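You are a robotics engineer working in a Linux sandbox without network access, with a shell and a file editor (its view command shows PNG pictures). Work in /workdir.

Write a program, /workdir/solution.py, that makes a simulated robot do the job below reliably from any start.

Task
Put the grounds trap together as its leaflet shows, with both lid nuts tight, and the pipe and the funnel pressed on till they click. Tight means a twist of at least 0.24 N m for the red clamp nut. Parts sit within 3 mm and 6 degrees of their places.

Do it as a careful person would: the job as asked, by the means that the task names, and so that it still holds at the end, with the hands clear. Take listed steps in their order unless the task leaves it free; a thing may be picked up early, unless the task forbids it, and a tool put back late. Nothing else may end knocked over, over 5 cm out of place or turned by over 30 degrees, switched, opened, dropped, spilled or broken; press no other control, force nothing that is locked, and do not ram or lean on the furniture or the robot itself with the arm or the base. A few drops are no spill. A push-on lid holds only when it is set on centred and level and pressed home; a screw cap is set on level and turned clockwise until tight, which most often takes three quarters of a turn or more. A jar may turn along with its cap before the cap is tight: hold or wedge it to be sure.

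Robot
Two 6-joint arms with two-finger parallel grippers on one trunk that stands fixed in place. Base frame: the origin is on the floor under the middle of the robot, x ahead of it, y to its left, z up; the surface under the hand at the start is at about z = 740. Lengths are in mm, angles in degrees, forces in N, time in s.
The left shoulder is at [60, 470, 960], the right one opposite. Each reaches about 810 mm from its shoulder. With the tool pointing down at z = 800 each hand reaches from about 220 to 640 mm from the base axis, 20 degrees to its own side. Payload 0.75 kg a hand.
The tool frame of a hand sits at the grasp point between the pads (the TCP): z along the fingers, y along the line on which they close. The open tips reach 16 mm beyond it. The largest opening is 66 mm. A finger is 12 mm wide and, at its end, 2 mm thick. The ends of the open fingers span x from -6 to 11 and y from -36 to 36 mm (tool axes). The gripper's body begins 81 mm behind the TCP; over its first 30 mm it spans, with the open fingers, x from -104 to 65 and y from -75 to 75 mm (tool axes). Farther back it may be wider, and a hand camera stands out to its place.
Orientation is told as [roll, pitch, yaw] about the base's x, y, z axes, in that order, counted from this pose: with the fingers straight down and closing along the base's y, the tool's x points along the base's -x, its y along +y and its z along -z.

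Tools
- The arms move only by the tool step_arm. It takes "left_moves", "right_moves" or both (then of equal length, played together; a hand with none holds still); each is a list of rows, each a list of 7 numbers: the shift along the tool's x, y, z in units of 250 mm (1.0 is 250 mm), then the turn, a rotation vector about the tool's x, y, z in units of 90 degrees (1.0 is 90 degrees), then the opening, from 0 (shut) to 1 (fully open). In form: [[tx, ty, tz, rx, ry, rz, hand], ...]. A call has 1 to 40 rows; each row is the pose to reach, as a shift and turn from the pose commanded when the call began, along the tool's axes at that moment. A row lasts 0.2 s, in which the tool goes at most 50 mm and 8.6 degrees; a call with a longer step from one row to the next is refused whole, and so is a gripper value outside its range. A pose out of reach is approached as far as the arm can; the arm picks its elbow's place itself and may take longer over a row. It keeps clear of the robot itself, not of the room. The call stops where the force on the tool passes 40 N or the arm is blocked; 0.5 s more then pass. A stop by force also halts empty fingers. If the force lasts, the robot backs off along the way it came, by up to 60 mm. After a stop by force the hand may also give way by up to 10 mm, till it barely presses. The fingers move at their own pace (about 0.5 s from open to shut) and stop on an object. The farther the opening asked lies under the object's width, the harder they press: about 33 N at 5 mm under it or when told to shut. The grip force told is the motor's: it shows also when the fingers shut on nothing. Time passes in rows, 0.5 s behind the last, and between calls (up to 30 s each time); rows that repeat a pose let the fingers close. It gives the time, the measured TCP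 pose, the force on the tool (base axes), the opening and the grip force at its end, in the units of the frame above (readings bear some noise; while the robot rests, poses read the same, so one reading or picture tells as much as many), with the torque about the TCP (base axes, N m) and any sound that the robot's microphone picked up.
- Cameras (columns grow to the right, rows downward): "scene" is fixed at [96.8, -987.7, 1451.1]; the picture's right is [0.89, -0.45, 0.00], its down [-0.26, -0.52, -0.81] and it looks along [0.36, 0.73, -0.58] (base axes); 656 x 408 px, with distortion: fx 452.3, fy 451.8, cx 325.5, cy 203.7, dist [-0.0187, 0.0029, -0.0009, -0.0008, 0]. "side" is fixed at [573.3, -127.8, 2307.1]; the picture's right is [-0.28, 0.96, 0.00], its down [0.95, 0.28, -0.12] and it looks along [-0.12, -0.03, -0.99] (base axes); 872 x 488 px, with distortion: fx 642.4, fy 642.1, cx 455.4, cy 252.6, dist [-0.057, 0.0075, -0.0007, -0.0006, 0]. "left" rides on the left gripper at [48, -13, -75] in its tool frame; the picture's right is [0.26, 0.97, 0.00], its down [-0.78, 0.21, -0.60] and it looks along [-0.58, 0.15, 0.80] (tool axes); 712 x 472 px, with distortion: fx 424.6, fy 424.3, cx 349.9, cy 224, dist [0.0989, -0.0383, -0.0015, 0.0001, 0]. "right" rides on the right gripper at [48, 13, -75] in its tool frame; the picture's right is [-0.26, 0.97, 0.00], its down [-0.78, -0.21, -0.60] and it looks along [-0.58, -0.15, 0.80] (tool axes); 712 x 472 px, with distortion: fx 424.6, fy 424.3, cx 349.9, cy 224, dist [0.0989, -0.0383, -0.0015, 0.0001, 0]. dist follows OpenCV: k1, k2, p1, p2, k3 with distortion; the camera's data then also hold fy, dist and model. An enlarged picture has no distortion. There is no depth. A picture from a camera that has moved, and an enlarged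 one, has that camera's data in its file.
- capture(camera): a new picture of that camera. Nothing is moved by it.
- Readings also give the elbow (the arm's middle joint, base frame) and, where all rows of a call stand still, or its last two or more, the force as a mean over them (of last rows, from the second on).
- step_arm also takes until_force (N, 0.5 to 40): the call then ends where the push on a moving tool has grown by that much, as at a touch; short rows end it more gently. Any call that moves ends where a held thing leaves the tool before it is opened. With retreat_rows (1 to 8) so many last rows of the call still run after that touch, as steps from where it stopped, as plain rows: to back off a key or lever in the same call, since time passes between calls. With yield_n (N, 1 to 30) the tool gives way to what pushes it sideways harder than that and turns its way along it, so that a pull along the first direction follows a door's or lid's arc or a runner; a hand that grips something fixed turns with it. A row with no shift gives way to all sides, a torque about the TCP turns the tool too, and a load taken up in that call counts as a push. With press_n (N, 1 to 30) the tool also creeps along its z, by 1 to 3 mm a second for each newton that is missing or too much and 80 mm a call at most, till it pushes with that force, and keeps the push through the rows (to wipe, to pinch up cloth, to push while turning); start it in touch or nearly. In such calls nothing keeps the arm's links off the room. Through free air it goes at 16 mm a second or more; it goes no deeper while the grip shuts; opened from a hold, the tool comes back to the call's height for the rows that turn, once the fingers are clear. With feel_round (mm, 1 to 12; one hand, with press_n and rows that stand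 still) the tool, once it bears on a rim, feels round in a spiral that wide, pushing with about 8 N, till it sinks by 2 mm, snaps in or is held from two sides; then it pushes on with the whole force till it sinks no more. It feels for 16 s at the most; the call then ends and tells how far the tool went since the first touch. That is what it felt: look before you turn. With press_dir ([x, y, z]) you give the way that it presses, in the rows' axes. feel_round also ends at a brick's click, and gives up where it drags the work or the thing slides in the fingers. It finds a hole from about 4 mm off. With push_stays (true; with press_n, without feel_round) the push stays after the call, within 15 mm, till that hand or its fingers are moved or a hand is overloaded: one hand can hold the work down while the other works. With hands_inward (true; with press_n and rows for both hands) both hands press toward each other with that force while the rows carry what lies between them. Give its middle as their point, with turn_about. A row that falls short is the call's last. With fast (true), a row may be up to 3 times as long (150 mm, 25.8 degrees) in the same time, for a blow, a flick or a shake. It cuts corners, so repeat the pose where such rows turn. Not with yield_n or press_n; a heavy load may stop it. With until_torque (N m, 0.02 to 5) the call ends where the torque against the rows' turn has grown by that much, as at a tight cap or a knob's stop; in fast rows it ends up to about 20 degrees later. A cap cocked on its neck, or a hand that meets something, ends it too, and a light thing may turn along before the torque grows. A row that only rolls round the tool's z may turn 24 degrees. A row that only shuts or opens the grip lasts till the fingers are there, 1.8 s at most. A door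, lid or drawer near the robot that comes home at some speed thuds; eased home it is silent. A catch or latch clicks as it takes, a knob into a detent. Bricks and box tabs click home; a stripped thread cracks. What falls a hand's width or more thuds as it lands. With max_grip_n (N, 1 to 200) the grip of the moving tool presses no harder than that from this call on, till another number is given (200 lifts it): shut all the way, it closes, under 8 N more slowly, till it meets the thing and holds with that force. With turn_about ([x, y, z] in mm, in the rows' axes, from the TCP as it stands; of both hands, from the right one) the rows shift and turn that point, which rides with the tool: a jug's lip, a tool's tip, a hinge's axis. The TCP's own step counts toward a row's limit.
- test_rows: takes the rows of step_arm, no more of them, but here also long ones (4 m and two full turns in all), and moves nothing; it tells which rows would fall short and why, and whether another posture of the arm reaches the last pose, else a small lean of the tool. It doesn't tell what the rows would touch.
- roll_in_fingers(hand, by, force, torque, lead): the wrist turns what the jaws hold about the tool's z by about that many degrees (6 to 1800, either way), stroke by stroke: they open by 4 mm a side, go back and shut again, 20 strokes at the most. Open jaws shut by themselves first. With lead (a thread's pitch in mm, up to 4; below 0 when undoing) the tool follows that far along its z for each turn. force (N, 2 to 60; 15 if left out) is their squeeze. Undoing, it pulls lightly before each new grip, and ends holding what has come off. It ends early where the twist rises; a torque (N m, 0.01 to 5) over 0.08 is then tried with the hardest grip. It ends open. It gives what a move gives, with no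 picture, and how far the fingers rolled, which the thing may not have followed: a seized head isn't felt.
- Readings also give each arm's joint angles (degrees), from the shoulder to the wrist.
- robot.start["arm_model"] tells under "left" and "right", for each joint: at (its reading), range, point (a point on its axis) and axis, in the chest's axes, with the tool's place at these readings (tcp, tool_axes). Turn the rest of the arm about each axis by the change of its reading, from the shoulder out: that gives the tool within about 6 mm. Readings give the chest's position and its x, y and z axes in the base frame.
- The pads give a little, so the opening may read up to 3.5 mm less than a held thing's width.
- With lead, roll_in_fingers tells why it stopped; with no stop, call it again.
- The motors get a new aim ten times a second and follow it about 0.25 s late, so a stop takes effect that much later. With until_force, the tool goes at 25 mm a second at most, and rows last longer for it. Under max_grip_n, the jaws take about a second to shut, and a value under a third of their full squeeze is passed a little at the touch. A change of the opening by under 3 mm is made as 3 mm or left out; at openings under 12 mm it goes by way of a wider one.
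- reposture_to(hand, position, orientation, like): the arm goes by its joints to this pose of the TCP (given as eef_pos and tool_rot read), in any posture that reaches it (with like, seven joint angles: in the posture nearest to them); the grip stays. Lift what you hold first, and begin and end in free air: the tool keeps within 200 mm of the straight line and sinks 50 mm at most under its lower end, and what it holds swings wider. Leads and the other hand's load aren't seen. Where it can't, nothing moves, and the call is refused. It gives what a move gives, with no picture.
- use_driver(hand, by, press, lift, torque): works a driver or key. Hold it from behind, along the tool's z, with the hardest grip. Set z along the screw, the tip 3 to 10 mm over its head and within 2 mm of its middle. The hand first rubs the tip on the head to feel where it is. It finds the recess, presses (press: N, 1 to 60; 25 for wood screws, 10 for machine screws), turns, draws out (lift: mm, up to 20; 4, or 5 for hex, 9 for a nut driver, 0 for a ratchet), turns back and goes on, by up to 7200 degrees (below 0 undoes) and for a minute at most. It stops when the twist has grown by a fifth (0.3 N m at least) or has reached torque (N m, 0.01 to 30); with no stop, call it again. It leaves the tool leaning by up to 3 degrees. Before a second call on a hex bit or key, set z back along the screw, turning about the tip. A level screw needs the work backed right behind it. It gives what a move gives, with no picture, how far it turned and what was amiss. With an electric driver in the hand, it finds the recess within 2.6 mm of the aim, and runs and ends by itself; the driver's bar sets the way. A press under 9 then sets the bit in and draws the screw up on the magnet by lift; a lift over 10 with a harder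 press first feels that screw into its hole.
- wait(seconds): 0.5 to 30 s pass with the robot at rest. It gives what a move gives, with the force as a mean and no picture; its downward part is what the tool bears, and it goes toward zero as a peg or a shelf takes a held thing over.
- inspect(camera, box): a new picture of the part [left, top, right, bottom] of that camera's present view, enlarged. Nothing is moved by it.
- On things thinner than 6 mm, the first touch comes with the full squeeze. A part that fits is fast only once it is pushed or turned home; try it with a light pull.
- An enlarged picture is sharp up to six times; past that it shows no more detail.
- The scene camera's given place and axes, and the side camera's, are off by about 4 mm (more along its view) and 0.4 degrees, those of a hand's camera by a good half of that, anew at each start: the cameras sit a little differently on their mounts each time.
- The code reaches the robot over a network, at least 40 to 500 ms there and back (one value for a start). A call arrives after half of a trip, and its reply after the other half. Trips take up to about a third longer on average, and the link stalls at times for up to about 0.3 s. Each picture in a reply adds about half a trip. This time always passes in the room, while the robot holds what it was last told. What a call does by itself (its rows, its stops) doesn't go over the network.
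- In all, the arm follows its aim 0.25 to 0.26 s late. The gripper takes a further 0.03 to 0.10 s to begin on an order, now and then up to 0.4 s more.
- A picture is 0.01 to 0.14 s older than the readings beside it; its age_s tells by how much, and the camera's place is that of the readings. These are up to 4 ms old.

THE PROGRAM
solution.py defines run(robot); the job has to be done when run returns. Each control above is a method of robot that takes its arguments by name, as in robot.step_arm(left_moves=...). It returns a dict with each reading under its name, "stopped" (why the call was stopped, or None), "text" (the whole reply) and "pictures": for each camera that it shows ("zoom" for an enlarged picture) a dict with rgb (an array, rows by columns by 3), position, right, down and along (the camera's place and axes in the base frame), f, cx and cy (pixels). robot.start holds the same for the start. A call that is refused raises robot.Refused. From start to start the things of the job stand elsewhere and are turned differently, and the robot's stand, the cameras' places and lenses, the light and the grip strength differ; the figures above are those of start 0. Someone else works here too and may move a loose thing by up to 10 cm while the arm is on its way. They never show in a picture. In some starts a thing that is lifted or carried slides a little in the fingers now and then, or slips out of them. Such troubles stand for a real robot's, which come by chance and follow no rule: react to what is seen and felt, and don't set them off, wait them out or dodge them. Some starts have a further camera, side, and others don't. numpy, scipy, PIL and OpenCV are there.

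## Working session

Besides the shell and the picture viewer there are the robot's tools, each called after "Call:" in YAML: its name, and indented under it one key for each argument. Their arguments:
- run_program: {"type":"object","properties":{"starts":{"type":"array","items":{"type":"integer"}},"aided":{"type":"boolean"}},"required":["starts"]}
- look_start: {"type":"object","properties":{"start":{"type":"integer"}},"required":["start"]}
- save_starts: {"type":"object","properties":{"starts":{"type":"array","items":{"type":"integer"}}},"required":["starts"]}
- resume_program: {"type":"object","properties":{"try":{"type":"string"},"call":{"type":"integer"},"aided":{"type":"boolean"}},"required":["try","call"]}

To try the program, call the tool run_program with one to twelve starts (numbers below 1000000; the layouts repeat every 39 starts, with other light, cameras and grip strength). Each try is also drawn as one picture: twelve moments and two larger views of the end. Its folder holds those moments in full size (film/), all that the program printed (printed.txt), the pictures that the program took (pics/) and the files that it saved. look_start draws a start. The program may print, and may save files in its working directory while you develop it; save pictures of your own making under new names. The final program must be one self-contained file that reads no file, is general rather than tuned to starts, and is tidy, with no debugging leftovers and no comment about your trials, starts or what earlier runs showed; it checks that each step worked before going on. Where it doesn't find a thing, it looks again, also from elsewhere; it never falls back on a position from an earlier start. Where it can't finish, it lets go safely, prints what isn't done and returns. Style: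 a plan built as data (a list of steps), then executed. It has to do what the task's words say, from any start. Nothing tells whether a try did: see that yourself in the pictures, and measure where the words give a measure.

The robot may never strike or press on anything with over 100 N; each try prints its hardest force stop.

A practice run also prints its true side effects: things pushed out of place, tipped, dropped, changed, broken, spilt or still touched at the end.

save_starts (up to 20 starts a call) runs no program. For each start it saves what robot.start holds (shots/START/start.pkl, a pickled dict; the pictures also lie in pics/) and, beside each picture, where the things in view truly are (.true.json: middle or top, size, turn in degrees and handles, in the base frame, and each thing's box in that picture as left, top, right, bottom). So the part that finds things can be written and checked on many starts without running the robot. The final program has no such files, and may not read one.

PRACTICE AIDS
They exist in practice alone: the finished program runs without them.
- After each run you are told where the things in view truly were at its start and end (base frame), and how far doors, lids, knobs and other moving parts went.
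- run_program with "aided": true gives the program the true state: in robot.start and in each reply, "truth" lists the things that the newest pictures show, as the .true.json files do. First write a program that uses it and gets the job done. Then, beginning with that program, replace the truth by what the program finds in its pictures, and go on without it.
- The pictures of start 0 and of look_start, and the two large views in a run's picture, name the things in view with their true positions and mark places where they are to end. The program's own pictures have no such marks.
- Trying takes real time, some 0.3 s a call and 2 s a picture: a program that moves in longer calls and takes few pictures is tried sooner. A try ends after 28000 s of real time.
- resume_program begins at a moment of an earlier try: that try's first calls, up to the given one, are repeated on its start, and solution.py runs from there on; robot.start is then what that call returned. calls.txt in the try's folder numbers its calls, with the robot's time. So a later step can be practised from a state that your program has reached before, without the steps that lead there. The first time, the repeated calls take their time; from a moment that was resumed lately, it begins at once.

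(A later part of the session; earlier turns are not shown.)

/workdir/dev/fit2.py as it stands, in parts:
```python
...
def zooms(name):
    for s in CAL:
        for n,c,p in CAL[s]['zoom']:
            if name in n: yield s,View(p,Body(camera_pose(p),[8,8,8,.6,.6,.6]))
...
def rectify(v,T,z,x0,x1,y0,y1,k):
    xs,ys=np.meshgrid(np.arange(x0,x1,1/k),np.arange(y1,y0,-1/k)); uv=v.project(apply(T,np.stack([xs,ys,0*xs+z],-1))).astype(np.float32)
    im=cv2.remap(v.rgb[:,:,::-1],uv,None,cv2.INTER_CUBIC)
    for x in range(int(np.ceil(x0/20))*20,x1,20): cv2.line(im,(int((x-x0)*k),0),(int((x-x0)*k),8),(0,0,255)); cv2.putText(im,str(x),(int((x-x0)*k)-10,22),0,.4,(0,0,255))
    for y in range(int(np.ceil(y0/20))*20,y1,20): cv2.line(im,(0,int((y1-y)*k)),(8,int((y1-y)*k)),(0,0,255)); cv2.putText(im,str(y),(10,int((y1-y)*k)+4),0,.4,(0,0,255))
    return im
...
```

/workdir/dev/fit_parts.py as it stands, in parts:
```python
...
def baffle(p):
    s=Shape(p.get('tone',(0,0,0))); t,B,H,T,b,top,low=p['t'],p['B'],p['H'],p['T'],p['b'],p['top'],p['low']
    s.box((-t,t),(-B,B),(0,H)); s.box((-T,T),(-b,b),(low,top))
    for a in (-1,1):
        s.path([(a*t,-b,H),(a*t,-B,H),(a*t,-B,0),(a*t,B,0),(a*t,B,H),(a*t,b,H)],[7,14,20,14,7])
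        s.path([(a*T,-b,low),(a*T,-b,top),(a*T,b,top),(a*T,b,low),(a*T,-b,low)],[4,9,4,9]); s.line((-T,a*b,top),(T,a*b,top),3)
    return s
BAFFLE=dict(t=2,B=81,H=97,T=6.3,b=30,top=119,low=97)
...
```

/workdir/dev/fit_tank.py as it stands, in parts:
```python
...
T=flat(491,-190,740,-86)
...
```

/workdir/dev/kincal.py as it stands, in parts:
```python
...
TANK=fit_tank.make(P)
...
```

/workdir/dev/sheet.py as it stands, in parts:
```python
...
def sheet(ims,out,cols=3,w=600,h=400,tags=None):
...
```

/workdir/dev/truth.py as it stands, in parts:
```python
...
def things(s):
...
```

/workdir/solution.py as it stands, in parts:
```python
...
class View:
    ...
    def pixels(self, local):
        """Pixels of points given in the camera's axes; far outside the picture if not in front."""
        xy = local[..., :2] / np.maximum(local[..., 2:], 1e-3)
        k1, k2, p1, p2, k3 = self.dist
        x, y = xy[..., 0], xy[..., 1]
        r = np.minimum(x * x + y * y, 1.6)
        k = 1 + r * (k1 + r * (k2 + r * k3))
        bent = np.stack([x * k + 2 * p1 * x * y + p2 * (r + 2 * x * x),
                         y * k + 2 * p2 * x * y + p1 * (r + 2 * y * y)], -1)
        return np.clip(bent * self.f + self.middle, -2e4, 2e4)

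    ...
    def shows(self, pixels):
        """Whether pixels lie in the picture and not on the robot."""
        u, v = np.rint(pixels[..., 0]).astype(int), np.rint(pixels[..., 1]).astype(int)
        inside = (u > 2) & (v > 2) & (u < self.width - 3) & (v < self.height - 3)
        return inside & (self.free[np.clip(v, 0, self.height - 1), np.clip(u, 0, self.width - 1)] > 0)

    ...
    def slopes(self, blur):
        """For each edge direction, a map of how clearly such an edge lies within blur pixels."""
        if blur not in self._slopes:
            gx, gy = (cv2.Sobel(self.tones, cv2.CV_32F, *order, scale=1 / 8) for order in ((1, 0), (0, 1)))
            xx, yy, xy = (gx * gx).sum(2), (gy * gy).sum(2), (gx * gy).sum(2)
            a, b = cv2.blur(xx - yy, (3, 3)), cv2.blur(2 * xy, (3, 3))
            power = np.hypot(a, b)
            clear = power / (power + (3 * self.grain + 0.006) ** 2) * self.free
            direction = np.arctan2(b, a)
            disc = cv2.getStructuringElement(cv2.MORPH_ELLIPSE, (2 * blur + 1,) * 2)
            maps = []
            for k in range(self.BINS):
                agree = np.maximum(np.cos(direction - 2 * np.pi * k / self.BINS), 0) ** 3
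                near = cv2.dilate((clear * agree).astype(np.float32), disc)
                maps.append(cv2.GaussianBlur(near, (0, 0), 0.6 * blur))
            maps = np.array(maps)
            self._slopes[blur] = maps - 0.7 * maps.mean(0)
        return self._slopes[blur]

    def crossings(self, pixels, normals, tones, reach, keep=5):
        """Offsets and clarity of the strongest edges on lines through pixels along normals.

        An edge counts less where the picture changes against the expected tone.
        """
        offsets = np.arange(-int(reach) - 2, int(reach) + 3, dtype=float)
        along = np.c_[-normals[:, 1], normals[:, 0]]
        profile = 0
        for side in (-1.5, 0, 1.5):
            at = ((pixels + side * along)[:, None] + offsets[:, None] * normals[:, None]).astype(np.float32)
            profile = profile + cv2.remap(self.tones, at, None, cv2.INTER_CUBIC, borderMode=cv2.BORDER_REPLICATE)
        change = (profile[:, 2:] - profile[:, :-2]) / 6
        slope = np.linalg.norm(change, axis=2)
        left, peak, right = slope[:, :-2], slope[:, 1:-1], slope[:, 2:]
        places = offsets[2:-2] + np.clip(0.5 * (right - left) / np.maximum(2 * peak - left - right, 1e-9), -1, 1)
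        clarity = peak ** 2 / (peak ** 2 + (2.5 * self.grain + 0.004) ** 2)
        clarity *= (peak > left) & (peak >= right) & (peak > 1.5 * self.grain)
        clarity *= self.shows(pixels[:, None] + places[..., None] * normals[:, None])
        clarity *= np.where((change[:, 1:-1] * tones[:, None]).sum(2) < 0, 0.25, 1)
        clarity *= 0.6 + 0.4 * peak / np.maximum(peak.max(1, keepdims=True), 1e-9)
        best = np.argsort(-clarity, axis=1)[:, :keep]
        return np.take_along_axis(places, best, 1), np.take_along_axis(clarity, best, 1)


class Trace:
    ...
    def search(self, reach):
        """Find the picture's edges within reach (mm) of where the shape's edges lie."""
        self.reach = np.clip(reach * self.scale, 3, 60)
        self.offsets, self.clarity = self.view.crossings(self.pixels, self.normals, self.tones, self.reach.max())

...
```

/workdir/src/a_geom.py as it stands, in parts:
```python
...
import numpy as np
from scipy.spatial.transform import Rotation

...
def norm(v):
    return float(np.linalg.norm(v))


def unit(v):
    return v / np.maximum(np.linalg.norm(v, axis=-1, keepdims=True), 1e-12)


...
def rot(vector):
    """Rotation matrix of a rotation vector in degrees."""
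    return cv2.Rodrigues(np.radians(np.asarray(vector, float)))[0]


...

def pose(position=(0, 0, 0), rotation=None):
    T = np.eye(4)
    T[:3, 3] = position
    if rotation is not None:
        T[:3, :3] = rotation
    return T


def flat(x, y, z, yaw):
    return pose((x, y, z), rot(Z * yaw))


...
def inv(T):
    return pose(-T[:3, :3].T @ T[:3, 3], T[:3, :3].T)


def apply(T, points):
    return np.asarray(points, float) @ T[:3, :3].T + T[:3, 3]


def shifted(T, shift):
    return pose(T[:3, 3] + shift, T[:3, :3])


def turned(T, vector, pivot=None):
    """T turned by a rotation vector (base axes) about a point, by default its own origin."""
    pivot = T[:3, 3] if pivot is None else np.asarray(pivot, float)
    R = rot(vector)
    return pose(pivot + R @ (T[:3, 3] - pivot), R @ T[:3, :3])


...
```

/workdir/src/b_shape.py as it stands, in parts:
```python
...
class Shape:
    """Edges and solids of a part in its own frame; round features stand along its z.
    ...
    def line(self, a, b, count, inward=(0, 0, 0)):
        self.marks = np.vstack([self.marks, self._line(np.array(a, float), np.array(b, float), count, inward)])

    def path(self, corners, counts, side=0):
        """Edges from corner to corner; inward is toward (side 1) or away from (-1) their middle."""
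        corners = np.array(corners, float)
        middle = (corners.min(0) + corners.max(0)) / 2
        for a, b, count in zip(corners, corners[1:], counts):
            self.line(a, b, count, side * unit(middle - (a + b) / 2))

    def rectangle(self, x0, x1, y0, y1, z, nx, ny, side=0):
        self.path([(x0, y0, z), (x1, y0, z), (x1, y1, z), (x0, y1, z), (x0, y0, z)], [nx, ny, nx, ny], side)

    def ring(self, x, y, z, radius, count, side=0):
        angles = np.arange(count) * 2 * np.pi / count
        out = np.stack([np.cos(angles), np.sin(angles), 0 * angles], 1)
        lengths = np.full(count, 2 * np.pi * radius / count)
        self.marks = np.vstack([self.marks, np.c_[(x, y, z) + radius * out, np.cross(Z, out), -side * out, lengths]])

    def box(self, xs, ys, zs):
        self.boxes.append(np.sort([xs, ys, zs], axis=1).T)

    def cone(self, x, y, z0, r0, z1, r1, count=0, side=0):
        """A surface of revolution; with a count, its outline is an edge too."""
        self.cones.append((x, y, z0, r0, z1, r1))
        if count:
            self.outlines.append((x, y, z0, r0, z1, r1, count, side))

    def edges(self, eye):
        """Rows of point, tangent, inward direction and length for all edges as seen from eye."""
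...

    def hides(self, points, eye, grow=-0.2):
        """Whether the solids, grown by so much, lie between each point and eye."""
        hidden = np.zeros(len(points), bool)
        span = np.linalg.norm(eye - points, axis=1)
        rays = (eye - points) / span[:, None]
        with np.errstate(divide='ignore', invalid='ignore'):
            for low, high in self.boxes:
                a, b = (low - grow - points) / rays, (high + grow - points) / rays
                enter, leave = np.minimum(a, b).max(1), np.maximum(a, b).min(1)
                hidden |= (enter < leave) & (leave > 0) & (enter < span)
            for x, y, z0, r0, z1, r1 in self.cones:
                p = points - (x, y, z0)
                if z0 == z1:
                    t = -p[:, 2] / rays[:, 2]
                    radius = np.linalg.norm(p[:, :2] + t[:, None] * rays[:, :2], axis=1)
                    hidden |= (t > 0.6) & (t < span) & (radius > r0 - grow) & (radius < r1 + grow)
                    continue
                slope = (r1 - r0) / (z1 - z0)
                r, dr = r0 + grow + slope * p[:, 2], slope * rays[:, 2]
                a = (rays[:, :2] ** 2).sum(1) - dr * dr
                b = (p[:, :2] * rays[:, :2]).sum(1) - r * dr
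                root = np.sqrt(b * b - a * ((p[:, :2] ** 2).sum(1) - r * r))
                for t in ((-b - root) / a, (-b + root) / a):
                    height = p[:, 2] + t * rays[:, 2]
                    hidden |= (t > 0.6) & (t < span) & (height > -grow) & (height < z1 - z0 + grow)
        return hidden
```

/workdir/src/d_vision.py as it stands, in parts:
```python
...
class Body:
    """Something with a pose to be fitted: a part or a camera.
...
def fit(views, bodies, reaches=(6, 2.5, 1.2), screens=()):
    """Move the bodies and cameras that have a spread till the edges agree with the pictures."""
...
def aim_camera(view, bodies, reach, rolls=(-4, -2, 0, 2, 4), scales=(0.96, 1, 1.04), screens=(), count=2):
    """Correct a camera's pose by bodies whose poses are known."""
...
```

View /workdir/v/a.png

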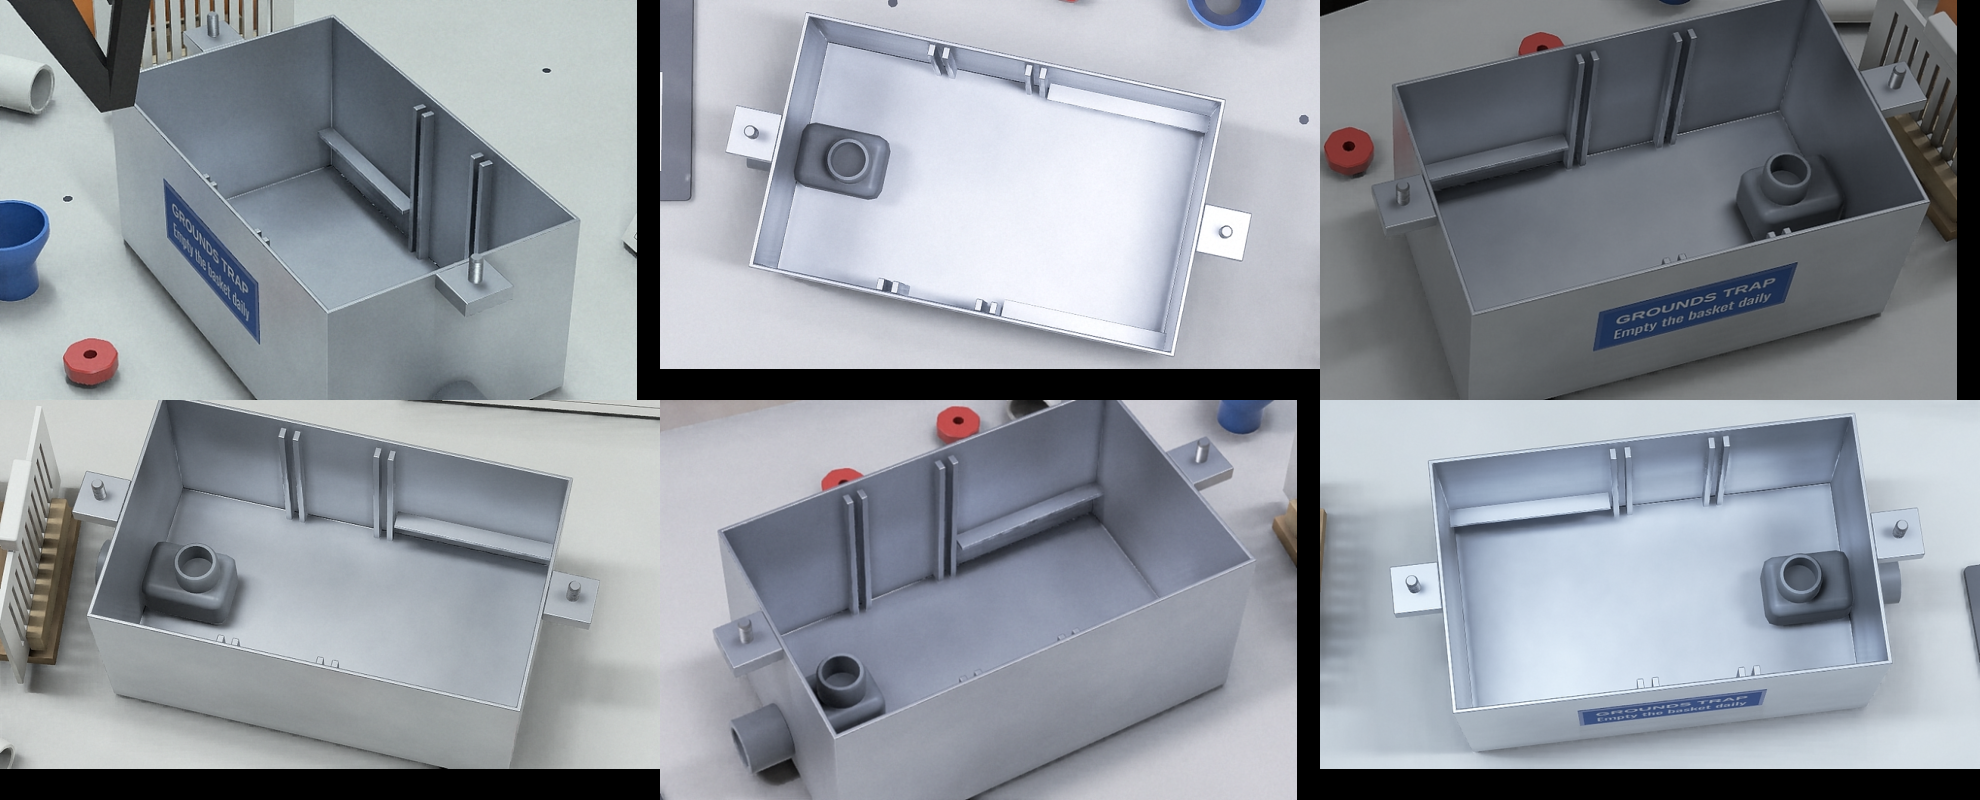

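```bash
cd /workdir/dev; cat > fit5.py <<'E'
from fit2 import *
from kincal import TANK,P
from fit_parts import baffle,BAFFLE
ims=[]
for k,(s,v) in enumerate(zooms('tank')):
    t=things(s)['tank']; T=flat(*t['centre'][:2],741,t['yaw']); aim_camera(v,[Body(T,None,TANK)],30); T=shifted(T,-Z)
    if k==2: ims.append(rectify(v,T@pose((0,-85,0),rot(X*90)),0,-200,200,-10,160,2.4))
    if k==4: ims.append(rectify(v,T@pose((0,0,0),rot(X*90)),0,-200,200,-10,160,2.4))
    if k==1: ims.append(rectify(v,T,25,-200,200,-85,85,2.4))
BAFFLE.update(H=101,low=101,T=5.5)
for k,(s,v) in enumerate(zooms('orange')):
    if k in (4,):
        th=things(s); B=[Body(flat(*th[k]['centre'][:2],752,-90),None,baffle(BAFFLE)) for k in ('white','orange')]; aim_camera(v,B,40)
        for b in B: b.spread=np.array([1,1,.5,2,2,.5])
        fit([v],B,(3,2,1.2)); ims.append(rectify(v,B[0].T@pose((2,0,0),rot(Z*90)@rot(X*90)),0,-100,100,-20,130,4))
sheet(ims,'../v/a.png',2,960,520)
E
python3 fit5.py
```

```text
(no output)
```

View /workdir/v/a.png

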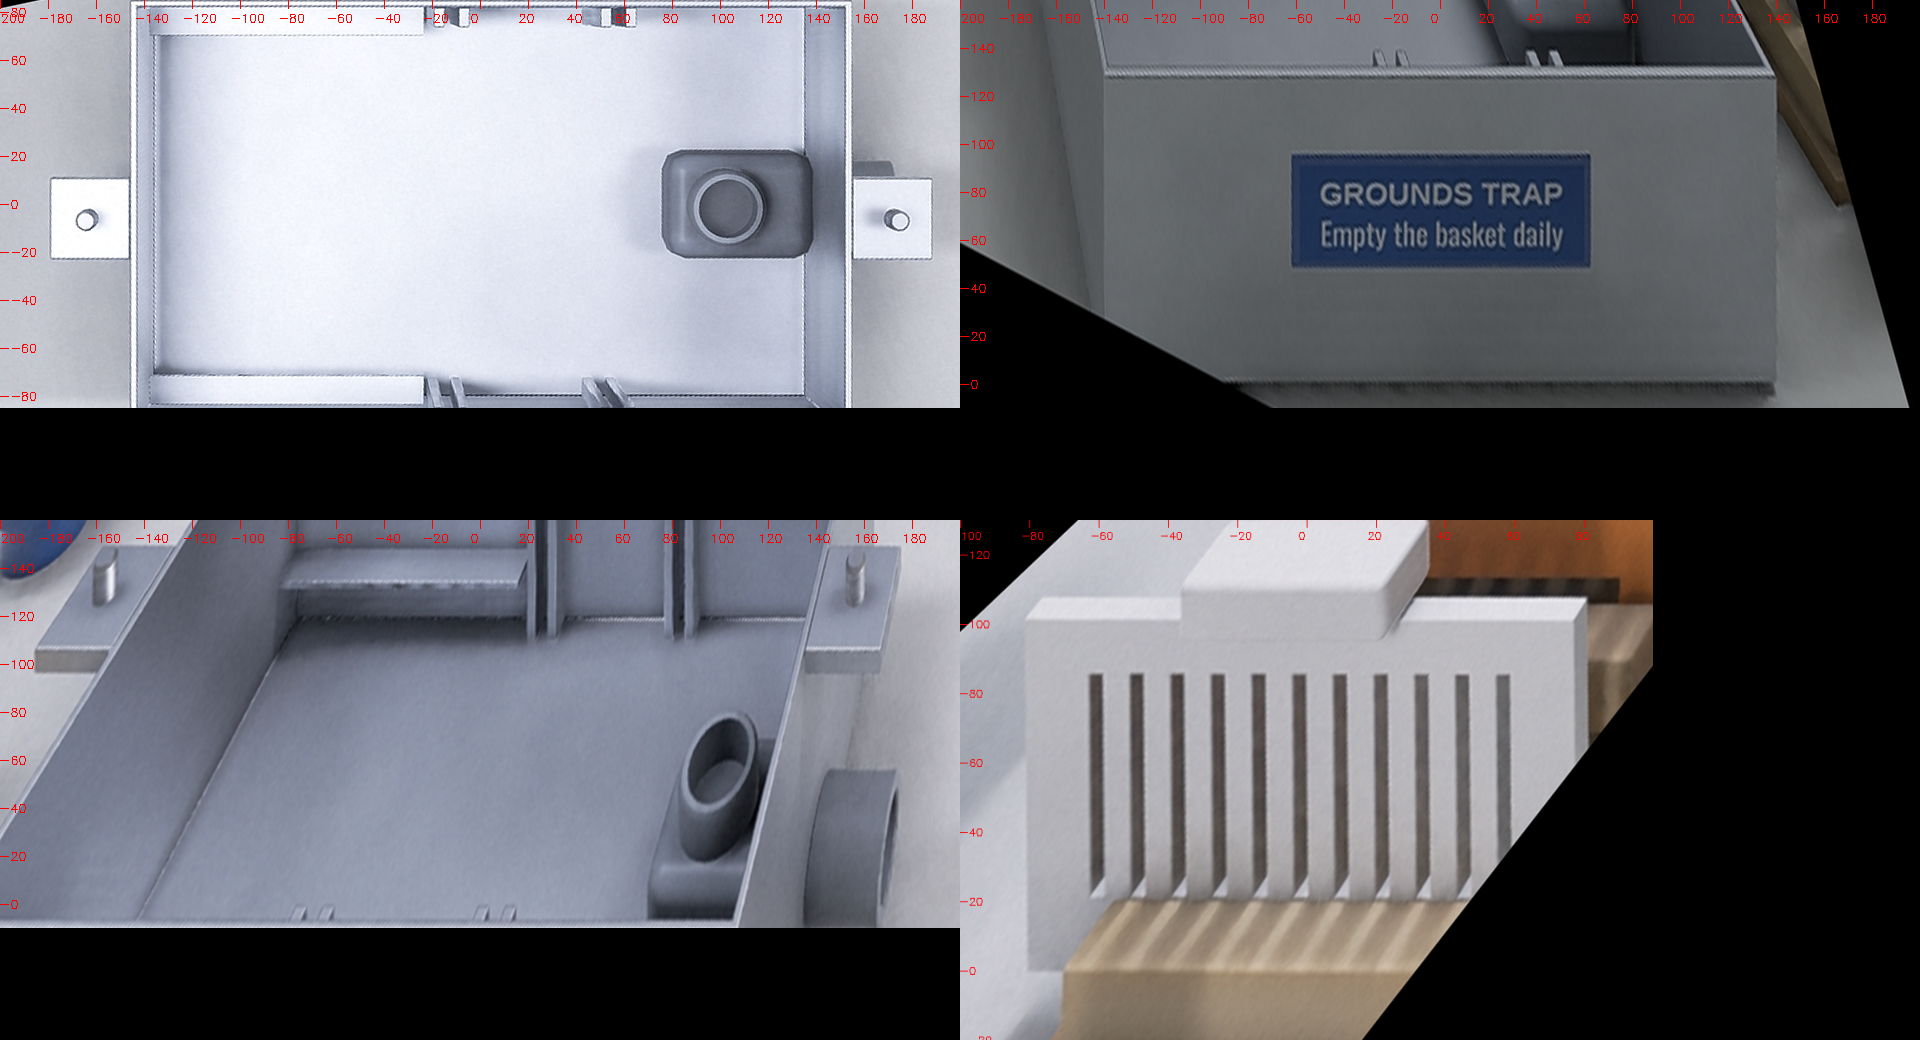

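```bash
cd /workdir; cat > src/c_parts.py <<'E'


# ----------------------------------------------------------------------------------------------
# The kit: each part's origin is the middle of its underside; the tank's x points to its outlet
# ----------------------------------------------------------------------------------------------

TABLE = 740.0
RIM, STUD_X, STUD_TOP, LID_TOP = 128.0, 156.0, 145.5, 132.0
SPIGOT_X, SPIGOT_TOP, INLET_X, INLET_TOP = 99.5, 60.5, -85.0, 22.0
SLOT_X, RAIL_TOP, LEDGE = {'white baffle': -15.0, 'orange baffle': 50.0}, 120.0, 37.0
RACK_FLOOR, RACK_PITCH = 12.0, 56.0


def tank_shape():
    shape = Shape((1, 0, 0))
    length, width, inner_length, inner_width = 140, 85, 137.5, 82.5
    shape.rectangle(-length, length, -width, width, RIM, 36, 22, 1)
    shape.rectangle(-inner_length, inner_length, -inner_width, inner_width, RIM, 36, 22, -1)
    shape.rectangle(-length, length, -width, width, 1, 20, 12)
    shape.rectangle(-inner_length, inner_length, -inner_width, inner_width, 4, 14, 8)
    shape.path([(x, -width, z) for x, z in ((-62, 49), (62, 49), (62, 96), (-62, 96), (-62, 49))], [12, 6, 12, 6], -1)
    shape.box((-length, length), (-width, width), (0, 4))
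    for a in (-1, 1):
        shape.box((a * inner_length, a * length), (-width, width), (0, RIM))
        shape.box((-length, length), (a * inner_width, a * width), (0, RIM))
        shape.box((a * length, a * 171), (-15.4, 15.4), (118, RIM))
        for z in (RIM, 118):
            lug = [(a * x, y, z) for x, y in ((length, -15.4), (171, -15.4), (171, 15.4), (length, 15.4))]
            shape.path(lug, [6, 6, 6], int(z == RIM))
        shape.cone(a * STUD_X, 0, RIM, 3.8, STUD_TOP - 1, 3.8, 4)
        shape.ring(a * STUD_X, 0, STUD_TOP, 3.1, 10, 1)
        for b in (-1, 1):
            shape.line((a * length, b * width, 0), (a * length, b * width, RIM), 12)
            for slot in SLOT_X.values():
                near, far, y = slot + b * 2.76, slot + b * 6.9, a * 74.6
                shape.box((near, far), (y, a * inner_width), (0, RAIL_TOP))
                top = [(near, a * inner_width), (near, y), (far, y), (far, a * inner_width)]
                shape.path([(*corner, RAIL_TOP) for corner in top], [3, 2, 3], 1)
                for x in (near, far):
                    shape.line((x, y, 5), (x, y, RAIL_TOP), 10)
        shape.box((-inner_length, -24.3), (a * 70.3, a * inner_width), (LEDGE - 3, LEDGE))
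        ledge = [(-inner_length, 70.3), (-24.3, 70.3), (-24.3, inner_width), (-inner_length, inner_width)]
        shape.path([(x, a * y, LEDGE) for x, y in ledge], [12, 2, 8])
    shape.ring(SPIGOT_X, 0, SPIGOT_TOP, 14.2, 16, 1)
    shape.ring(SPIGOT_X, 0, SPIGOT_TOP, 11.8, 14, -1)
    shape.cone(SPIGOT_X, 0, 37, 15, SPIGOT_TOP - 1, 14.6, 4)
    shape.box((78, inner_length), (-21, 21), (0, 36))
    shape.box((length, 172), (-15, 15), (6, 36))
    return shape


def lid_shape():
    shape = Shape((-1, 0, 0))
    shape.box((-141, 141), (-86, 86), (0, 4))
    shape.box((-171, 171), (-18.5, 18.5), (0, 4))
    for a in (-1, 1):
        for z in (0.3, 3.7):
            shape.line((-139, a * 86, z), (139, a * 86, z), 30, -a * Y)
            shape.line((a * 171, -17, z), (a * 171, 17, z), 5, -a * X)
            for b in (-1, 1):
                shape.line((a * 141, b * 20, z), (a * 141, b * 84, z), 9, -a * X)
                shape.line((a * 143, b * 18.5, z), (a * 169, b * 18.5, z), 5, -b * Y)
        shape.ring(a * STUD_X, 0, 4, 4.8, 10)
        shape.box((a * 25, a * 35.5), (-6, 6), (0, 36))
        for x, y in itertools.product((25, 35.5), (-6, 6)):
            shape.line((a * x, y, 4), (a * x, y, 24), 3)
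    shape.box((-36, 36), (-6, 6), (24, 36))
    shape.rectangle(-35.5, 35.5, -5.9, 5.9, 35.6, 12, 3)
    shape.rectangle(-25, 25, -5.9, 5.9, 24, 8, 1)
    shape.ring(INLET_X, 0, INLET_TOP, 11.6, 16)
    shape.ring(INLET_X, 0, INLET_TOP, 8.7, 14, 1)
    shape.cone(INLET_X, 0, 4, 12.9, 17, 12.9, 3)
    shape.cone(INLET_X, 0, 17, 12.9, INLET_TOP, 11.6, 2)
    shape.rectangle(-120, -50, -65, -39, 4, 12, 6, -1)
    shape.rectangle(62.6, 126.6, -59, -45, 4, 12, 4, -1)
    return shape


def basket_shape():
    shape = Shape((0, -1, 0))
    shape.rectangle(-52, 52, -77, 77, 80, 14, 20, 1)
    shape.rectangle(-49, 49, -74, 74, 80, 14, 20)
    shape.rectangle(-52, 52, -77, 77, 0, 10, 14, 1)
    shape.box((-52, 52), (-77, 77), (0, 3))
    shape.box((-52, 52), (-6.1, 6.1), (63.4, 79))
    for a in (-1, 1):
        shape.box((a * 49, a * 52), (-77, 77), (0, 80))
        shape.box((-52, 52), (a * 74, a * 77), (0, 80))
        for b, z in ((-1, 63.4), (1, 79)):
            shape.line((a * 52, b * 77, 0), (a * 52, b * 77, 80), 8)
            shape.line((-49, a * 6.1, z), (49, a * 6.1, z), 12)
    return shape


def baffle_shape(tone, slotted):
    shape = Shape(tone)
    shape.box((-2, 2), (-81, 81), (0, 101.5))
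    shape.box((-5.3, 5.3), (-30, 30), (101.5, 118.5))
    for a in (-1, 1):
        plate = [(-30, 101.5), (-81, 101.5), (-81, 0), (81, 0), (81, 101.5), (30, 101.5)]
        shape.path([(2 * a, y, z) for y, z in plate], [8, 16, 22, 16, 8], 1)
        shape.path([(5.2 * a, y, z) for y, z in ((-30, 102), (-30, 118.5), (30, 118.5), (30, 102))], [4, 9, 4], 1)
        shape.line((-5, a * 30, 118.5), (5, a * 30, 118.5), 2)
        for middle, side in itertools.product(11.75 * np.arange(-5, 6), (-3.7, 3.7)) if slotted else ():
            shape.line((2 * a, middle + side, 22), (2 * a, middle + side, 85), 2)
    return shape


def pipe_shape():
    shape = Shape((1, 0, 0))
    for z in (0, 70):
        shape.ring(0, 0, z, 19.3, 28)
        shape.ring(0, 0, z, 16.7, 22, -1)
        shape.cone(0, 0, z, 16.7, z, 19.3)
    shape.cone(0, 0, 0, 19.5, 70, 19.5, 16)
    return shape


def funnel_shape():
    shape = Shape((0, -0.5, -1))
    shape.ring(0, 0, 50, 27.9, 32, 1)
    shape.ring(0, 0, 50, 25.3, 28)
    shape.ring(0, 0, 0, 16.6, 20, 1)
    shape.cone(0, 0, 0, 16.6, 20, 16.6, 5, 1)
    shape.cone(0, 0, 20, 16.6, 45, 27.9, 6, 1)
    shape.cone(0, 0, 45, 27.9, 50, 27.9, 2, 1)
    return shape


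def nut_shape():
    shape = Shape((0, 1, 0))
    shape.ring(0, 0, 15.7, 16.2, 30, 1)
    shape.ring(0, 0, 0.3, 16.2, 30, 1)
    shape.ring(0, 0, 16, 4.1, 16)
    shape.cone(0, 0, 0, 16.5, 16, 16.5, 4, 1)
    shape.cone(0, 0, 16, 4.1, 16, 16.5)
    return shape
E
cat > src/d_vision.py <<'E'


# ----------------------------------------------------------------------------------------------
# Pictures, and the edges in them
# ----------------------------------------------------------------------------------------------

def camera_pose(picture):
    u, _, vt = np.linalg.svd(np.column_stack([picture['right'], picture['down'], picture['along']]))
    return pose(picture['position'], u @ vt)


class Lens:
    """A camera's projection; T is where it stands."""

    def __init__(self, picture, T):
        self.T = T
        self.height, self.width = picture['rgb'].shape[:2]
        self.f = np.array([picture['f'], picture.get('fy', picture['f'])], float)
        self.middle = np.array([picture['cx'], picture['cy']], float)
        self.dist = np.asarray(picture.get('dist', np.zeros(5)), float)

    def eye(self):
        return self.T[:3, 3]

    def pixels(self, local):
        """Pixels of points given in the camera's axes; far outside the picture if not in front."""
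        xy = local[..., :2] / np.maximum(local[..., 2:], 1e-3)
        k1, k2, p1, p2, k3 = self.dist
        x, y = xy[..., 0], xy[..., 1]
        r = np.minimum(x * x + y * y, 1.6)
        k = 1 + r * (k1 + r * (k2 + r * k3))
        bent = np.stack([x * k + 2 * p1 * x * y + p2 * (r + 2 * x * x),
                         y * k + 2 * p2 * x * y + p1 * (r + 2 * y * y)], -1)
        return np.clip(bent * self.f + self.middle, -2e4, 2e4)

    def project(self, points):
        return self.pixels(apply(inv(self.T), points))

    def rays(self, pixels):
        flat_pixels = ((np.asarray(pixels, float) - self.middle) / self.f).reshape(-1, 1, 2)
        xy = cv2.undistortPoints(flat_pixels, np.eye(3), self.dist).reshape(-1, 2)
        return unit(np.c_[xy, np.ones(len(xy))] @ self.T[:3, :3].T)

    def on_plane(self, pixels, z):
        rays = self.rays(pixels)
        return self.eye() + rays * ((z - self.eye()[2]) / rays[:, 2:])

    def inside(self, pixels, margin=3):
        return ((pixels >= margin) & (pixels < (self.width - margin, self.height - margin))).all(-1)


class View(Lens):
    """A picture; locate() gives its camera's present pose and how that depends on the beliefs."""

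    BINS = 8
    TONES = np.array([[1, 1, 1], [1.5, -1.5, 0], [0.9, 0.9, -1.8]], np.float32) / 3

    def __init__(self, picture, locate):
        super().__init__(picture, locate()[0])
        self.rgb, self.locate, self.stale = picture['rgb'], locate, False
        self.free = np.ones((self.height, self.width), np.uint8)
        logs = np.log(self.rgb.astype(np.float32) + 25)
        self.tones = cv2.GaussianBlur(cv2.transform(logs, self.TONES), (0, 0), 0.6)
        steps = np.linalg.norm(self.tones[::3, 2:] - self.tones[::3, :-2], axis=2)
        self.grain = max(float(np.median(np.append(steps[steps > 0], 0))) / 2, 0.002)
        self._slopes = {}

    def refresh(self):
        self.T, self.J = self.locate()

    def sample(self, layer, pixels):
        u, v = np.rint(pixels[..., 0]).astype(int), np.rint(pixels[..., 1]).astype(int)
        return layer[np.clip(v, 0, self.height - 1), np.clip(u, 0, self.width - 1)]

    def shows(self, pixels):
        """Whether pixels lie in the picture and not on the robot."""
        return self.inside(pixels) & (self.sample(self.free, pixels) > 0)

    def blank(self, points, margin):
        """Leave out the convex hull of points (base frame), with a margin in pixels."""
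        points = (points[:, None] + points[None]).reshape(-1, 3) / 2
        local = apply(inv(self.T), points)
        if (local[:, 2] > 2).sum() > 2:
            hull = cv2.convexHull(np.rint(self.pixels(local[local[:, 2] > 2])).astype(np.int32))
            cv2.fillConvexPoly(self.free, hull, 0)
            cv2.polylines(self.free, [hull], True, 0, int(2 * min(margin, 100)) + 1)

    def slopes(self, blur):
        """For each edge direction, a map of how clearly such an edge lies within blur pixels."""
        if blur not in self._slopes:
            gx, gy = (cv2.Sobel(self.tones, cv2.CV_32F, *order, scale=1 / 8) for order in ((1, 0), (0, 1)))
            xx, yy, xy = (gx * gx).sum(2), (gy * gy).sum(2), (gx * gy).sum(2)
            a, b = cv2.blur(xx - yy, (3, 3)), cv2.blur(2 * xy, (3, 3))
            power = np.hypot(a, b)
            clear = power / (power + (3 * self.grain + 0.006) ** 2) * cv2.erode(self.free, np.ones((5, 5), np.uint8))
            direction = np.arctan2(b, a)
            disc = cv2.getStructuringElement(cv2.MORPH_ELLIPSE, (2 * blur + 1,) * 2)
            maps = []
            for k in range(self.BINS):
                agree = np.maximum(np.cos(direction - np.float32(2 * np.pi * k / self.BINS)), 0)
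                near = cv2.dilate((clear * agree * agree * agree).astype(np.float32), disc)
                maps.append(cv2.GaussianBlur(near, (0, 0), 0.6 * blur))
            maps = np.array(maps)
            self._slopes[blur] = maps - 0.7 * maps.mean(0)
        return self._slopes[blur]

    def sweep(self, pixels, normals, weights, span, blur):
        """How well edges agree with the picture as they are shifted by up to span steps of blur pixels."""
        maps = self.slopes(blur)
        bins = np.rint(np.arctan2(normals[:, 1], normals[:, 0]) / np.pi * self.BINS).astype(int) % self.BINS
        score = np.zeros((2 * span + 1, 2 * span + 1), np.float32)
        corners = np.rint(pixels).astype(int) - span * blur
        firsts = np.maximum(-(corners // blur), 0)
        for k, (u, v), (i, j), weight in zip(bins, corners.tolist(), firsts.tolist(), weights / weights.sum()):
            window = maps[k, v + j * blur:max(v + 2 * span * blur + 1, 0):blur,
                          u + i * blur:max(u + 2 * span * blur + 1, 0):blur]
            score[j:j + window.shape[0], i:i + window.shape[1]] += np.float32(weight) * window
        return score

    def crossings(self, pixels, normals, tones, reach, keep=5):
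        """Offsets and clarity of the strongest edges on lines through pixels along normals.

        An edge counts less where the picture changes against the expected tone.
        """
        offsets = np.arange(-int(reach) - 2, int(reach) + 3, dtype=float)
        along = np.c_[-normals[:, 1], normals[:, 0]]
        profile = 0
        for side in (-1.5, 0, 1.5):
            at = ((pixels + side * along)[:, None] + offsets[:, None] * normals[:, None]).astype(np.float32)
            profile = profile + cv2.remap(self.tones, at, None, cv2.INTER_CUBIC, borderMode=cv2.BORDER_REPLICATE)
        change = (profile[:, 2:] - profile[:, :-2]) / 6
        slope = np.linalg.norm(change, axis=2)
        left, peak, right = slope[:, :-2], slope[:, 1:-1], slope[:, 2:]
        places = offsets[2:-2] + np.clip(0.5 * (right - left) / np.maximum(2 * peak - left - right, 1e-9), -1, 1)
        clarity = peak ** 2 / (peak ** 2 + (2.5 * self.grain + 0.004) ** 2)
        clarity *= (peak > left) & (peak >= right) & (peak > 1.5 * self.grain)
        clarity *= self.shows(pixels[:, None] + places[..., None] * normals[:, None])
        clarity *= np.where((change[:, 1:-1] * tones[:, None]).sum(2) < -0.25 * peak, 0.25, 1)
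        clarity *= 0.6 + 0.4 * peak / np.maximum(peak.max(1, keepdims=True), 1e-9)
        best = np.argsort(-clarity, axis=1)[:, :keep]
        return np.take_along_axis(places, best, 1), np.take_along_axis(clarity, best, 1)


class Trace:
    """The edges of one body that one view should show, with screens standing in the way."""

    def __init__(self, view, body, screens=()):
        self.view, self.body = view, body
        eye = apply(inv(body.T), view.eye())
        marks = body.shape.edges(eye)
        points, tangents, inward, lengths = marks[:, :3], marks[:, 3:6], marks[:, 6:9], marks[:, 9]
        world = apply(body.T, points)
        pixels = view.project(world)
        index = np.flatnonzero(view.shows(pixels))
        index = index[~body.shape.hides(points[index], eye)]
        for other in screens:
            if other is not body and other.shape.may_hide(other.T, world[index], view.eye()):
                back = inv(other.T)
                index = index[~other.shape.hides(apply(back, world[index]), apply(back, view.eye()), 0.1)]
        ahead = view.project(apply(body.T, points[index] + 0.1 * tangents[index])) - pixels[index]
        scale = view.f[0] / np.linalg.norm(points[index] - eye, axis=1)
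        stretch = np.linalg.norm(ahead, axis=1) / (0.1 * scale)
        good = stretch > 0.15
        index = index[good]
        self.points, self.pixels, self.scale = points[index], pixels[index], scale[good]
        self.normals = unit(np.c_[ahead[good, 1], -ahead[good, 0]])
        self.lengths = np.minimum(lengths[index], 8) * stretch[good]
        self.seen = float(self.lengths.sum())
        self.centre = world[index].mean(0) if len(index) else body.T[:3, 3]
        across = view.project(apply(body.T, self.points + 0.1 * inward[index])) - self.pixels
        self.tones = np.sign(((across * self.normals).sum(1)).round(6))[:, None] * body.shape.tone
        self.noise = np.hypot(0.55, 0.22 * self.scale)

    def flow(self):
        """How the pixels move as the body shifts and turns about centre (points x 2 x 6)."""
        world = apply(self.body.T, self.points)
        here = self.view.project(world)
        shifts = np.stack([self.view.project(world + 0.05 * axis) - here for axis in (X, Y, Z)], 2) / 0.05
        return np.concatenate([shifts, np.radians(np.cross((world - self.centre)[:, None], shifts))], 2)

    def search(self, reach):
        """Find the picture's edges within reach (mm) of where the shape's edges lie."""
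        self.reach = np.clip(reach * self.scale, 3, 60)
        self.offsets, self.clarity = self.view.crossings(self.pixels, self.normals, self.tones, self.reach.max())
        self.levers = np.einsum('ni,nij->nj', self.normals, self.flow())

    def odds(self, narrow):
        """Each point's ways (pixels) to the edges that were found, and the odds that they are its own."""
        moved = ((self.view.project(apply(self.body.T, self.points)) - self.pixels) * self.normals).sum(1)
        ways = self.offsets - moved[:, None]
        width = np.maximum(self.reach * narrow, self.noise)
        return ways, self.clarity * np.exp(-0.5 * (ways / width[:, None]) ** 2)

    def pull(self, narrow):
        """Normal equations for the body's shift and turn as the camera sees them."""
        ways, odds = self.odds(narrow)
        total = odds.sum(1)
        weights = total / (total + 0.15) * self.lengths / 12 / self.noise ** 2
        way = (odds * ways).sum(1) / (total + 1e-9)
        return self.levers.T @ (self.levers * weights[:, None]), self.levers.T @ (weights * way)

    def match(self):
        """The share of the edges that the picture shows where they should be."""
        return float(self.odds(0.25)[1].max(1) @ self.lengths / self.seen)
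E
python3 - <<'E'
s=open('/workdir/src/b_shape.py').read()
s=s.replace('''    def hides(self, points, eye, grow=-0.2):''','''    def bounds(self):
        """Lowest and highest corner of the box around the solids."""
        cones = [[(x - r, y - r, z0), (x + r, y + r, z1)] for x, y, z0, r0, z1, r1 in self.cones for r in (r0, r1)]
        corners = np.reshape(self.boxes + cones, (-1, 3))
        return corners.min(0), corners.max(0)

    def may_hide(self, T, points, eye):
        """Whether the shape, at pose T, comes near any line from the points to eye."""
        low, high = self.bounds()
        middle = apply(T, (low + high) / 2) - eye
        rays = unit(points - eye)
        return bool((np.linalg.norm(middle - rays * (rays @ middle)[:, None], axis=1) < norm(high - low) / 2).any())

    def hides(self, points, eye, grow=-0.2):''')
open('/workdir/src/b_shape.py','w').write(s)
E
cat > src/e_belief.py <<'E'


# ----------------------------------------------------------------------------------------------
# Beliefs: one Kalman filter over the poses of parts and cameras and the arms' errors
# ----------------------------------------------------------------------------------------------

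def twists(point, axes=np.eye(3)):
    """Twists about the base's origin of unit shifts along axes and unit turns about them at point."""
    J = np.zeros((6, 6))
    J[:3, :3] = J[3:, 3:] = axes
    J[:3, 3:] = np.radians(np.cross(point, axes.T)).T
    return J


class Numbers:
    """Some numbers among the beliefs."""

    def __init__(self, beliefs, spread):
        self.value, self.spread = np.zeros(len(spread)), np.array(spread, float)
        beliefs.add(self, spread)

    def nudge(self, step):
        self.value = self.value + step


class Body:
    """A pose among the beliefs: of a fixed camera or a part, which may be in an arm's hand."""

    def __init__(self, beliefs, shape=None):
        self.beliefs, self.shape, self.holder, self.pivot = beliefs, shape, None, np.zeros(3)
        self.value = self.T = np.eye(4)
        beliefs.add(self, np.zeros(6))

    def put(self, T, spread, holder=None, pivot=(0, 0, 0)):
        """Start afresh at pose T; spread is the doubt in its shifts and its turns about pivot.

        With a holder, T and spread are in the axes of that arm's tool.
        """
        self.value, self.holder, self.pivot = T, holder, np.array(pivot, float)
        self.beliefs.reset(self, spread)
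        self.refresh()

    def nudge(self, step):
        self.value = shifted(turned(self.value, step[3:], apply(self.value, self.pivot)), step[:3])

    def locate(self):
        """The pose in the base frame, and its twist for a change in each of the beliefs."""
        parent, J = self.holder.locate() if self.holder else (np.eye(4), self.beliefs.no_twist())
        T = parent @ self.value
        J[:, self.slot] = twists(apply(T, self.pivot), parent[:3, :3])
        return T, J

    def refresh(self):
        self.T, self.J = self.locate()


class Beliefs:
    """All that is estimated, with its covariance P, and the ways to correct it by pictures."""

    def __init__(self):
        self.blocks, self.P, self.moved = [], np.zeros((0, 0)), np.zeros(0)
        self.chance = np.random.default_rng(0)

    def add(self, block, spread):
        block.slot = slice(len(self.P), len(self.P) + len(spread))
        self.blocks.append(block)
        self.P, self.moved = np.pad(self.P, (0, len(spread))), np.pad(self.moved, (0, len(spread)))
        self.reset(block, spread)

    def no_twist(self):
        return np.zeros((6, len(self.P)))

    def reset(self, block, spread, keep=0.0):
        """Keep only a share of what ties a block to the others, and add to its doubt."""
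        self.P = self.P.copy()
        self.P[block.slot] *= keep
        self.P[:, block.slot] *= keep
        self.P[block.slot, block.slot] += np.diag(np.square(spread))

    def loosen(self, block, spread):
        self.reset(block, spread, 1.0)

    def save(self):
        return self.P, self.moved, [block.value for block in self.blocks]

    def restore(self, saved):
        self.P, self.moved, values = saved
        for block, value in zip(self.blocks, values):
            block.value = value

    @staticmethod
    def relative(J, other, point):
        """Shift and turn, about point, of one thing against another for a change in each belief."""
        return twists(-point) @ (J - other)

    def doubt(self, body, other, point):
        """Standard deviation of body's shift and turn against other, about point."""
        G = self.relative(body.locate()[1], other.locate()[1], point)
        return np.sqrt(np.maximum(np.diag(G @ self.P @ G.T), 0))

    def _step(self, pulls, origin):
        """One Gauss-Newton step on pulls, with P as the covariance about origin; gives the surprise."""
        rows, Hs, gs = [], [], []
        for trace, (H, g) in pulls:
            sight = trace.centre - trace.view.eye()
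            floor = np.diag(np.repeat([0.7, 0.15] if trace.view.stale else [0.12, 0.04], 3) ** 2)
            floor[:3, :3] += np.outer(sight, sight) * 0.002 ** 2
            soften = np.linalg.inv(np.eye(6) + H @ floor)
            rows.append(self.relative(trace.body.J, trace.view.J, trace.centre))
            Hs.append(soften @ H)
            gs.append(soften @ g)
        G, H, done = np.vstack(rows), block_diag(*Hs), self.moved - origin
        PG = self.P @ G.T
        gain = np.linalg.inv(np.eye(len(H)) + H @ G @ PG)
        strain = gain @ (np.concatenate(gs) + H @ G @ done)
        step = PG @ strain - done
        self.moved = self.moved + step
        for block in self.blocks:
            block.nudge(step[block.slot])
        for item in {item for trace, _ in pulls for item in (trace.view, trace.body)}:
            item.refresh()
        self._gained = PG, gain @ H
        return float(strain @ G @ PG @ strain)

    def _fit(self, pairs, screens, reaches, origin):
        """Lay the bodies' edges on those of the views; gives the last traces and the surprise."""
        traces, surprise = [], 0.0
        for reach in reaches:
            traces = [trace for trace in (Trace(view, body, screens) for view, body in pairs) if trace.seen > 15]
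            if not traces:
                return [], 0.0
            for trace in traces:
                trace.search(reach)
            for narrow in (0.6, 0.5, 0.4, 0.33, 0.25, 0.25):
                surprise = self._step([(trace, trace.pull(narrow)) for trace in traces], origin)
        PG, weight = self._gained
        self.P = self.P - PG @ ((weight + weight.T) / 2) @ PG.T
        return traces, surprise

    def _guesses(self, trace, count):
        """Likely shifts and turns of a body in a view, and the reach (mm) that a fit from them needs."""
        G = self.relative(trace.body.J, trace.view.J, trace.centre)
        cover = G @ self.P @ G.T + 1e-6 * np.eye(6)
        some = np.arange(0, len(trace.points), len(trace.points) // 160 + 1)
        flow, scale = trace.flow()[some], float(np.median(trace.scale))
        slide = flow.mean(0)
        wander = slide @ cover @ slide.T
        bend = np.sqrt(np.einsum('nij,jk,nik->n', flow - slide, cover, flow - slide).mean())
        far = np.sqrt(np.linalg.eigvalsh(wander)[-1])
        if max(far, bend) < max(0.7 * scale, 1.2):
            return [np.zeros(6)], 2.5
        blur = int(np.clip(max(far / 5, bend / 4, scale * 0.7), 1, 8))
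        span = int(min(3.2 * far, 220) / blur) + 2
        shifts = np.stack(np.meshgrid(*[np.arange(-span, span + 1) * blur] * 2), -1)
        follow = cover @ slide.T @ np.linalg.inv(wander)
        unlikely = np.einsum('abi,ij,abj->ab', shifts, np.linalg.inv(wander + blur ** 2 * np.eye(2)), shifts)
        shapes = self.chance.multivariate_normal(np.zeros(6), cover, int(np.clip(8 * (bend / blur) ** 2, 1, 60)))
        shapes[0], found = 0, []
        for twist in shapes - shapes @ (follow @ slide).T:
            moved = shifted(turned(trace.body.T, twist[3:], trace.centre), twist[:3])
            pixels = trace.view.project(apply(moved, trace.points[some]))
            score = trace.view.sweep(pixels, trace.normals[some], trace.lengths[some], span, blur) - 0.006 * unlikely
            for _ in range(count):
                v, u = np.unravel_index(score.argmax(), score.shape)
                found.append((score[v, u], pixels + shifts[v, u] - trace.pixels[some]))
                score[max(v - 2, 0):v + 3, max(u - 2, 0):u + 3] = -np.inf
        ways = []
        for _, way in sorted(found, key=lambda entry: -entry[0]):
            if len(ways) < count and all(np.abs(way - other).mean() > 1.5 * blur for other in ways):
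                ways.append(way)
        A = flow.reshape(-1, 6)
        solver = np.linalg.solve(A.T @ A + len(A) * 0.1 * blur ** 2 * np.linalg.inv(cover), A.T)
        return [solver @ way.ravel() for way in ways], float(np.clip(2.5 * blur / scale, 3, 12))

    def lock(self, view, body, screens, count=3):
        """Look for a body in a view, about where it is believed to be; gives the match if found, else 0."""
        for item in (view, body, *screens):
            item.refresh()
        trace = Trace(view, body, screens)
        if trace.seen < body.least:
            return 0.0
        start = best = self.save()
        merit, match = -np.inf, 0.0
        guesses, reach = self._guesses(trace, count)
        for twist in guesses:
            firm = np.diag([1e2] * 6)
            self._step([(trace, (firm, firm @ twist))], start[1])
            for screen in screens:
                screen.refresh()
            traces, surprise = self._fit([(view, body)], screens, sorted({reach, 2.5, 1.2}, reverse=True), start[1])
            if traces and traces[0].seen >= body.least and surprise < 45:
                share = traces[0].match()
                if share > body.enough and share - 0.004 * surprise > merit:
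                    merit, match, best = share - 0.004 * surprise, share, self.save()
            self.restore(start)
            view.refresh()
            body.refresh()
        self.restore(best)
        for item in (view, body, *screens):
            item.refresh()
        return match

    def observe(self, views, bodies, screens):
        """Correct the beliefs by the views; gives the match of each view and body that agree."""
        P, origin = self.P, self.moved
        matches = {(view, body): self.lock(view, body, screens) for body in bodies for view in views}
        matches = {pair: match for pair, match in matches.items() if match}
        if len(matches) > 1:
            locked, self.P = self.save(), P
            if not self._fit(list(matches), screens, (2, 1.2), origin)[0]:
                self.restore(locked)
        for item in (*views, *screens):
            item.refresh()
        return matches
E
git status >/dev/null 2>&1; sed -i 's/^from scipy.spatial.transform import Rotation/from scipy.linalg import block_diag\nfrom scipy.spatial.transform import Rotation/' src/a_geom.py
```

```text
(no output)
```

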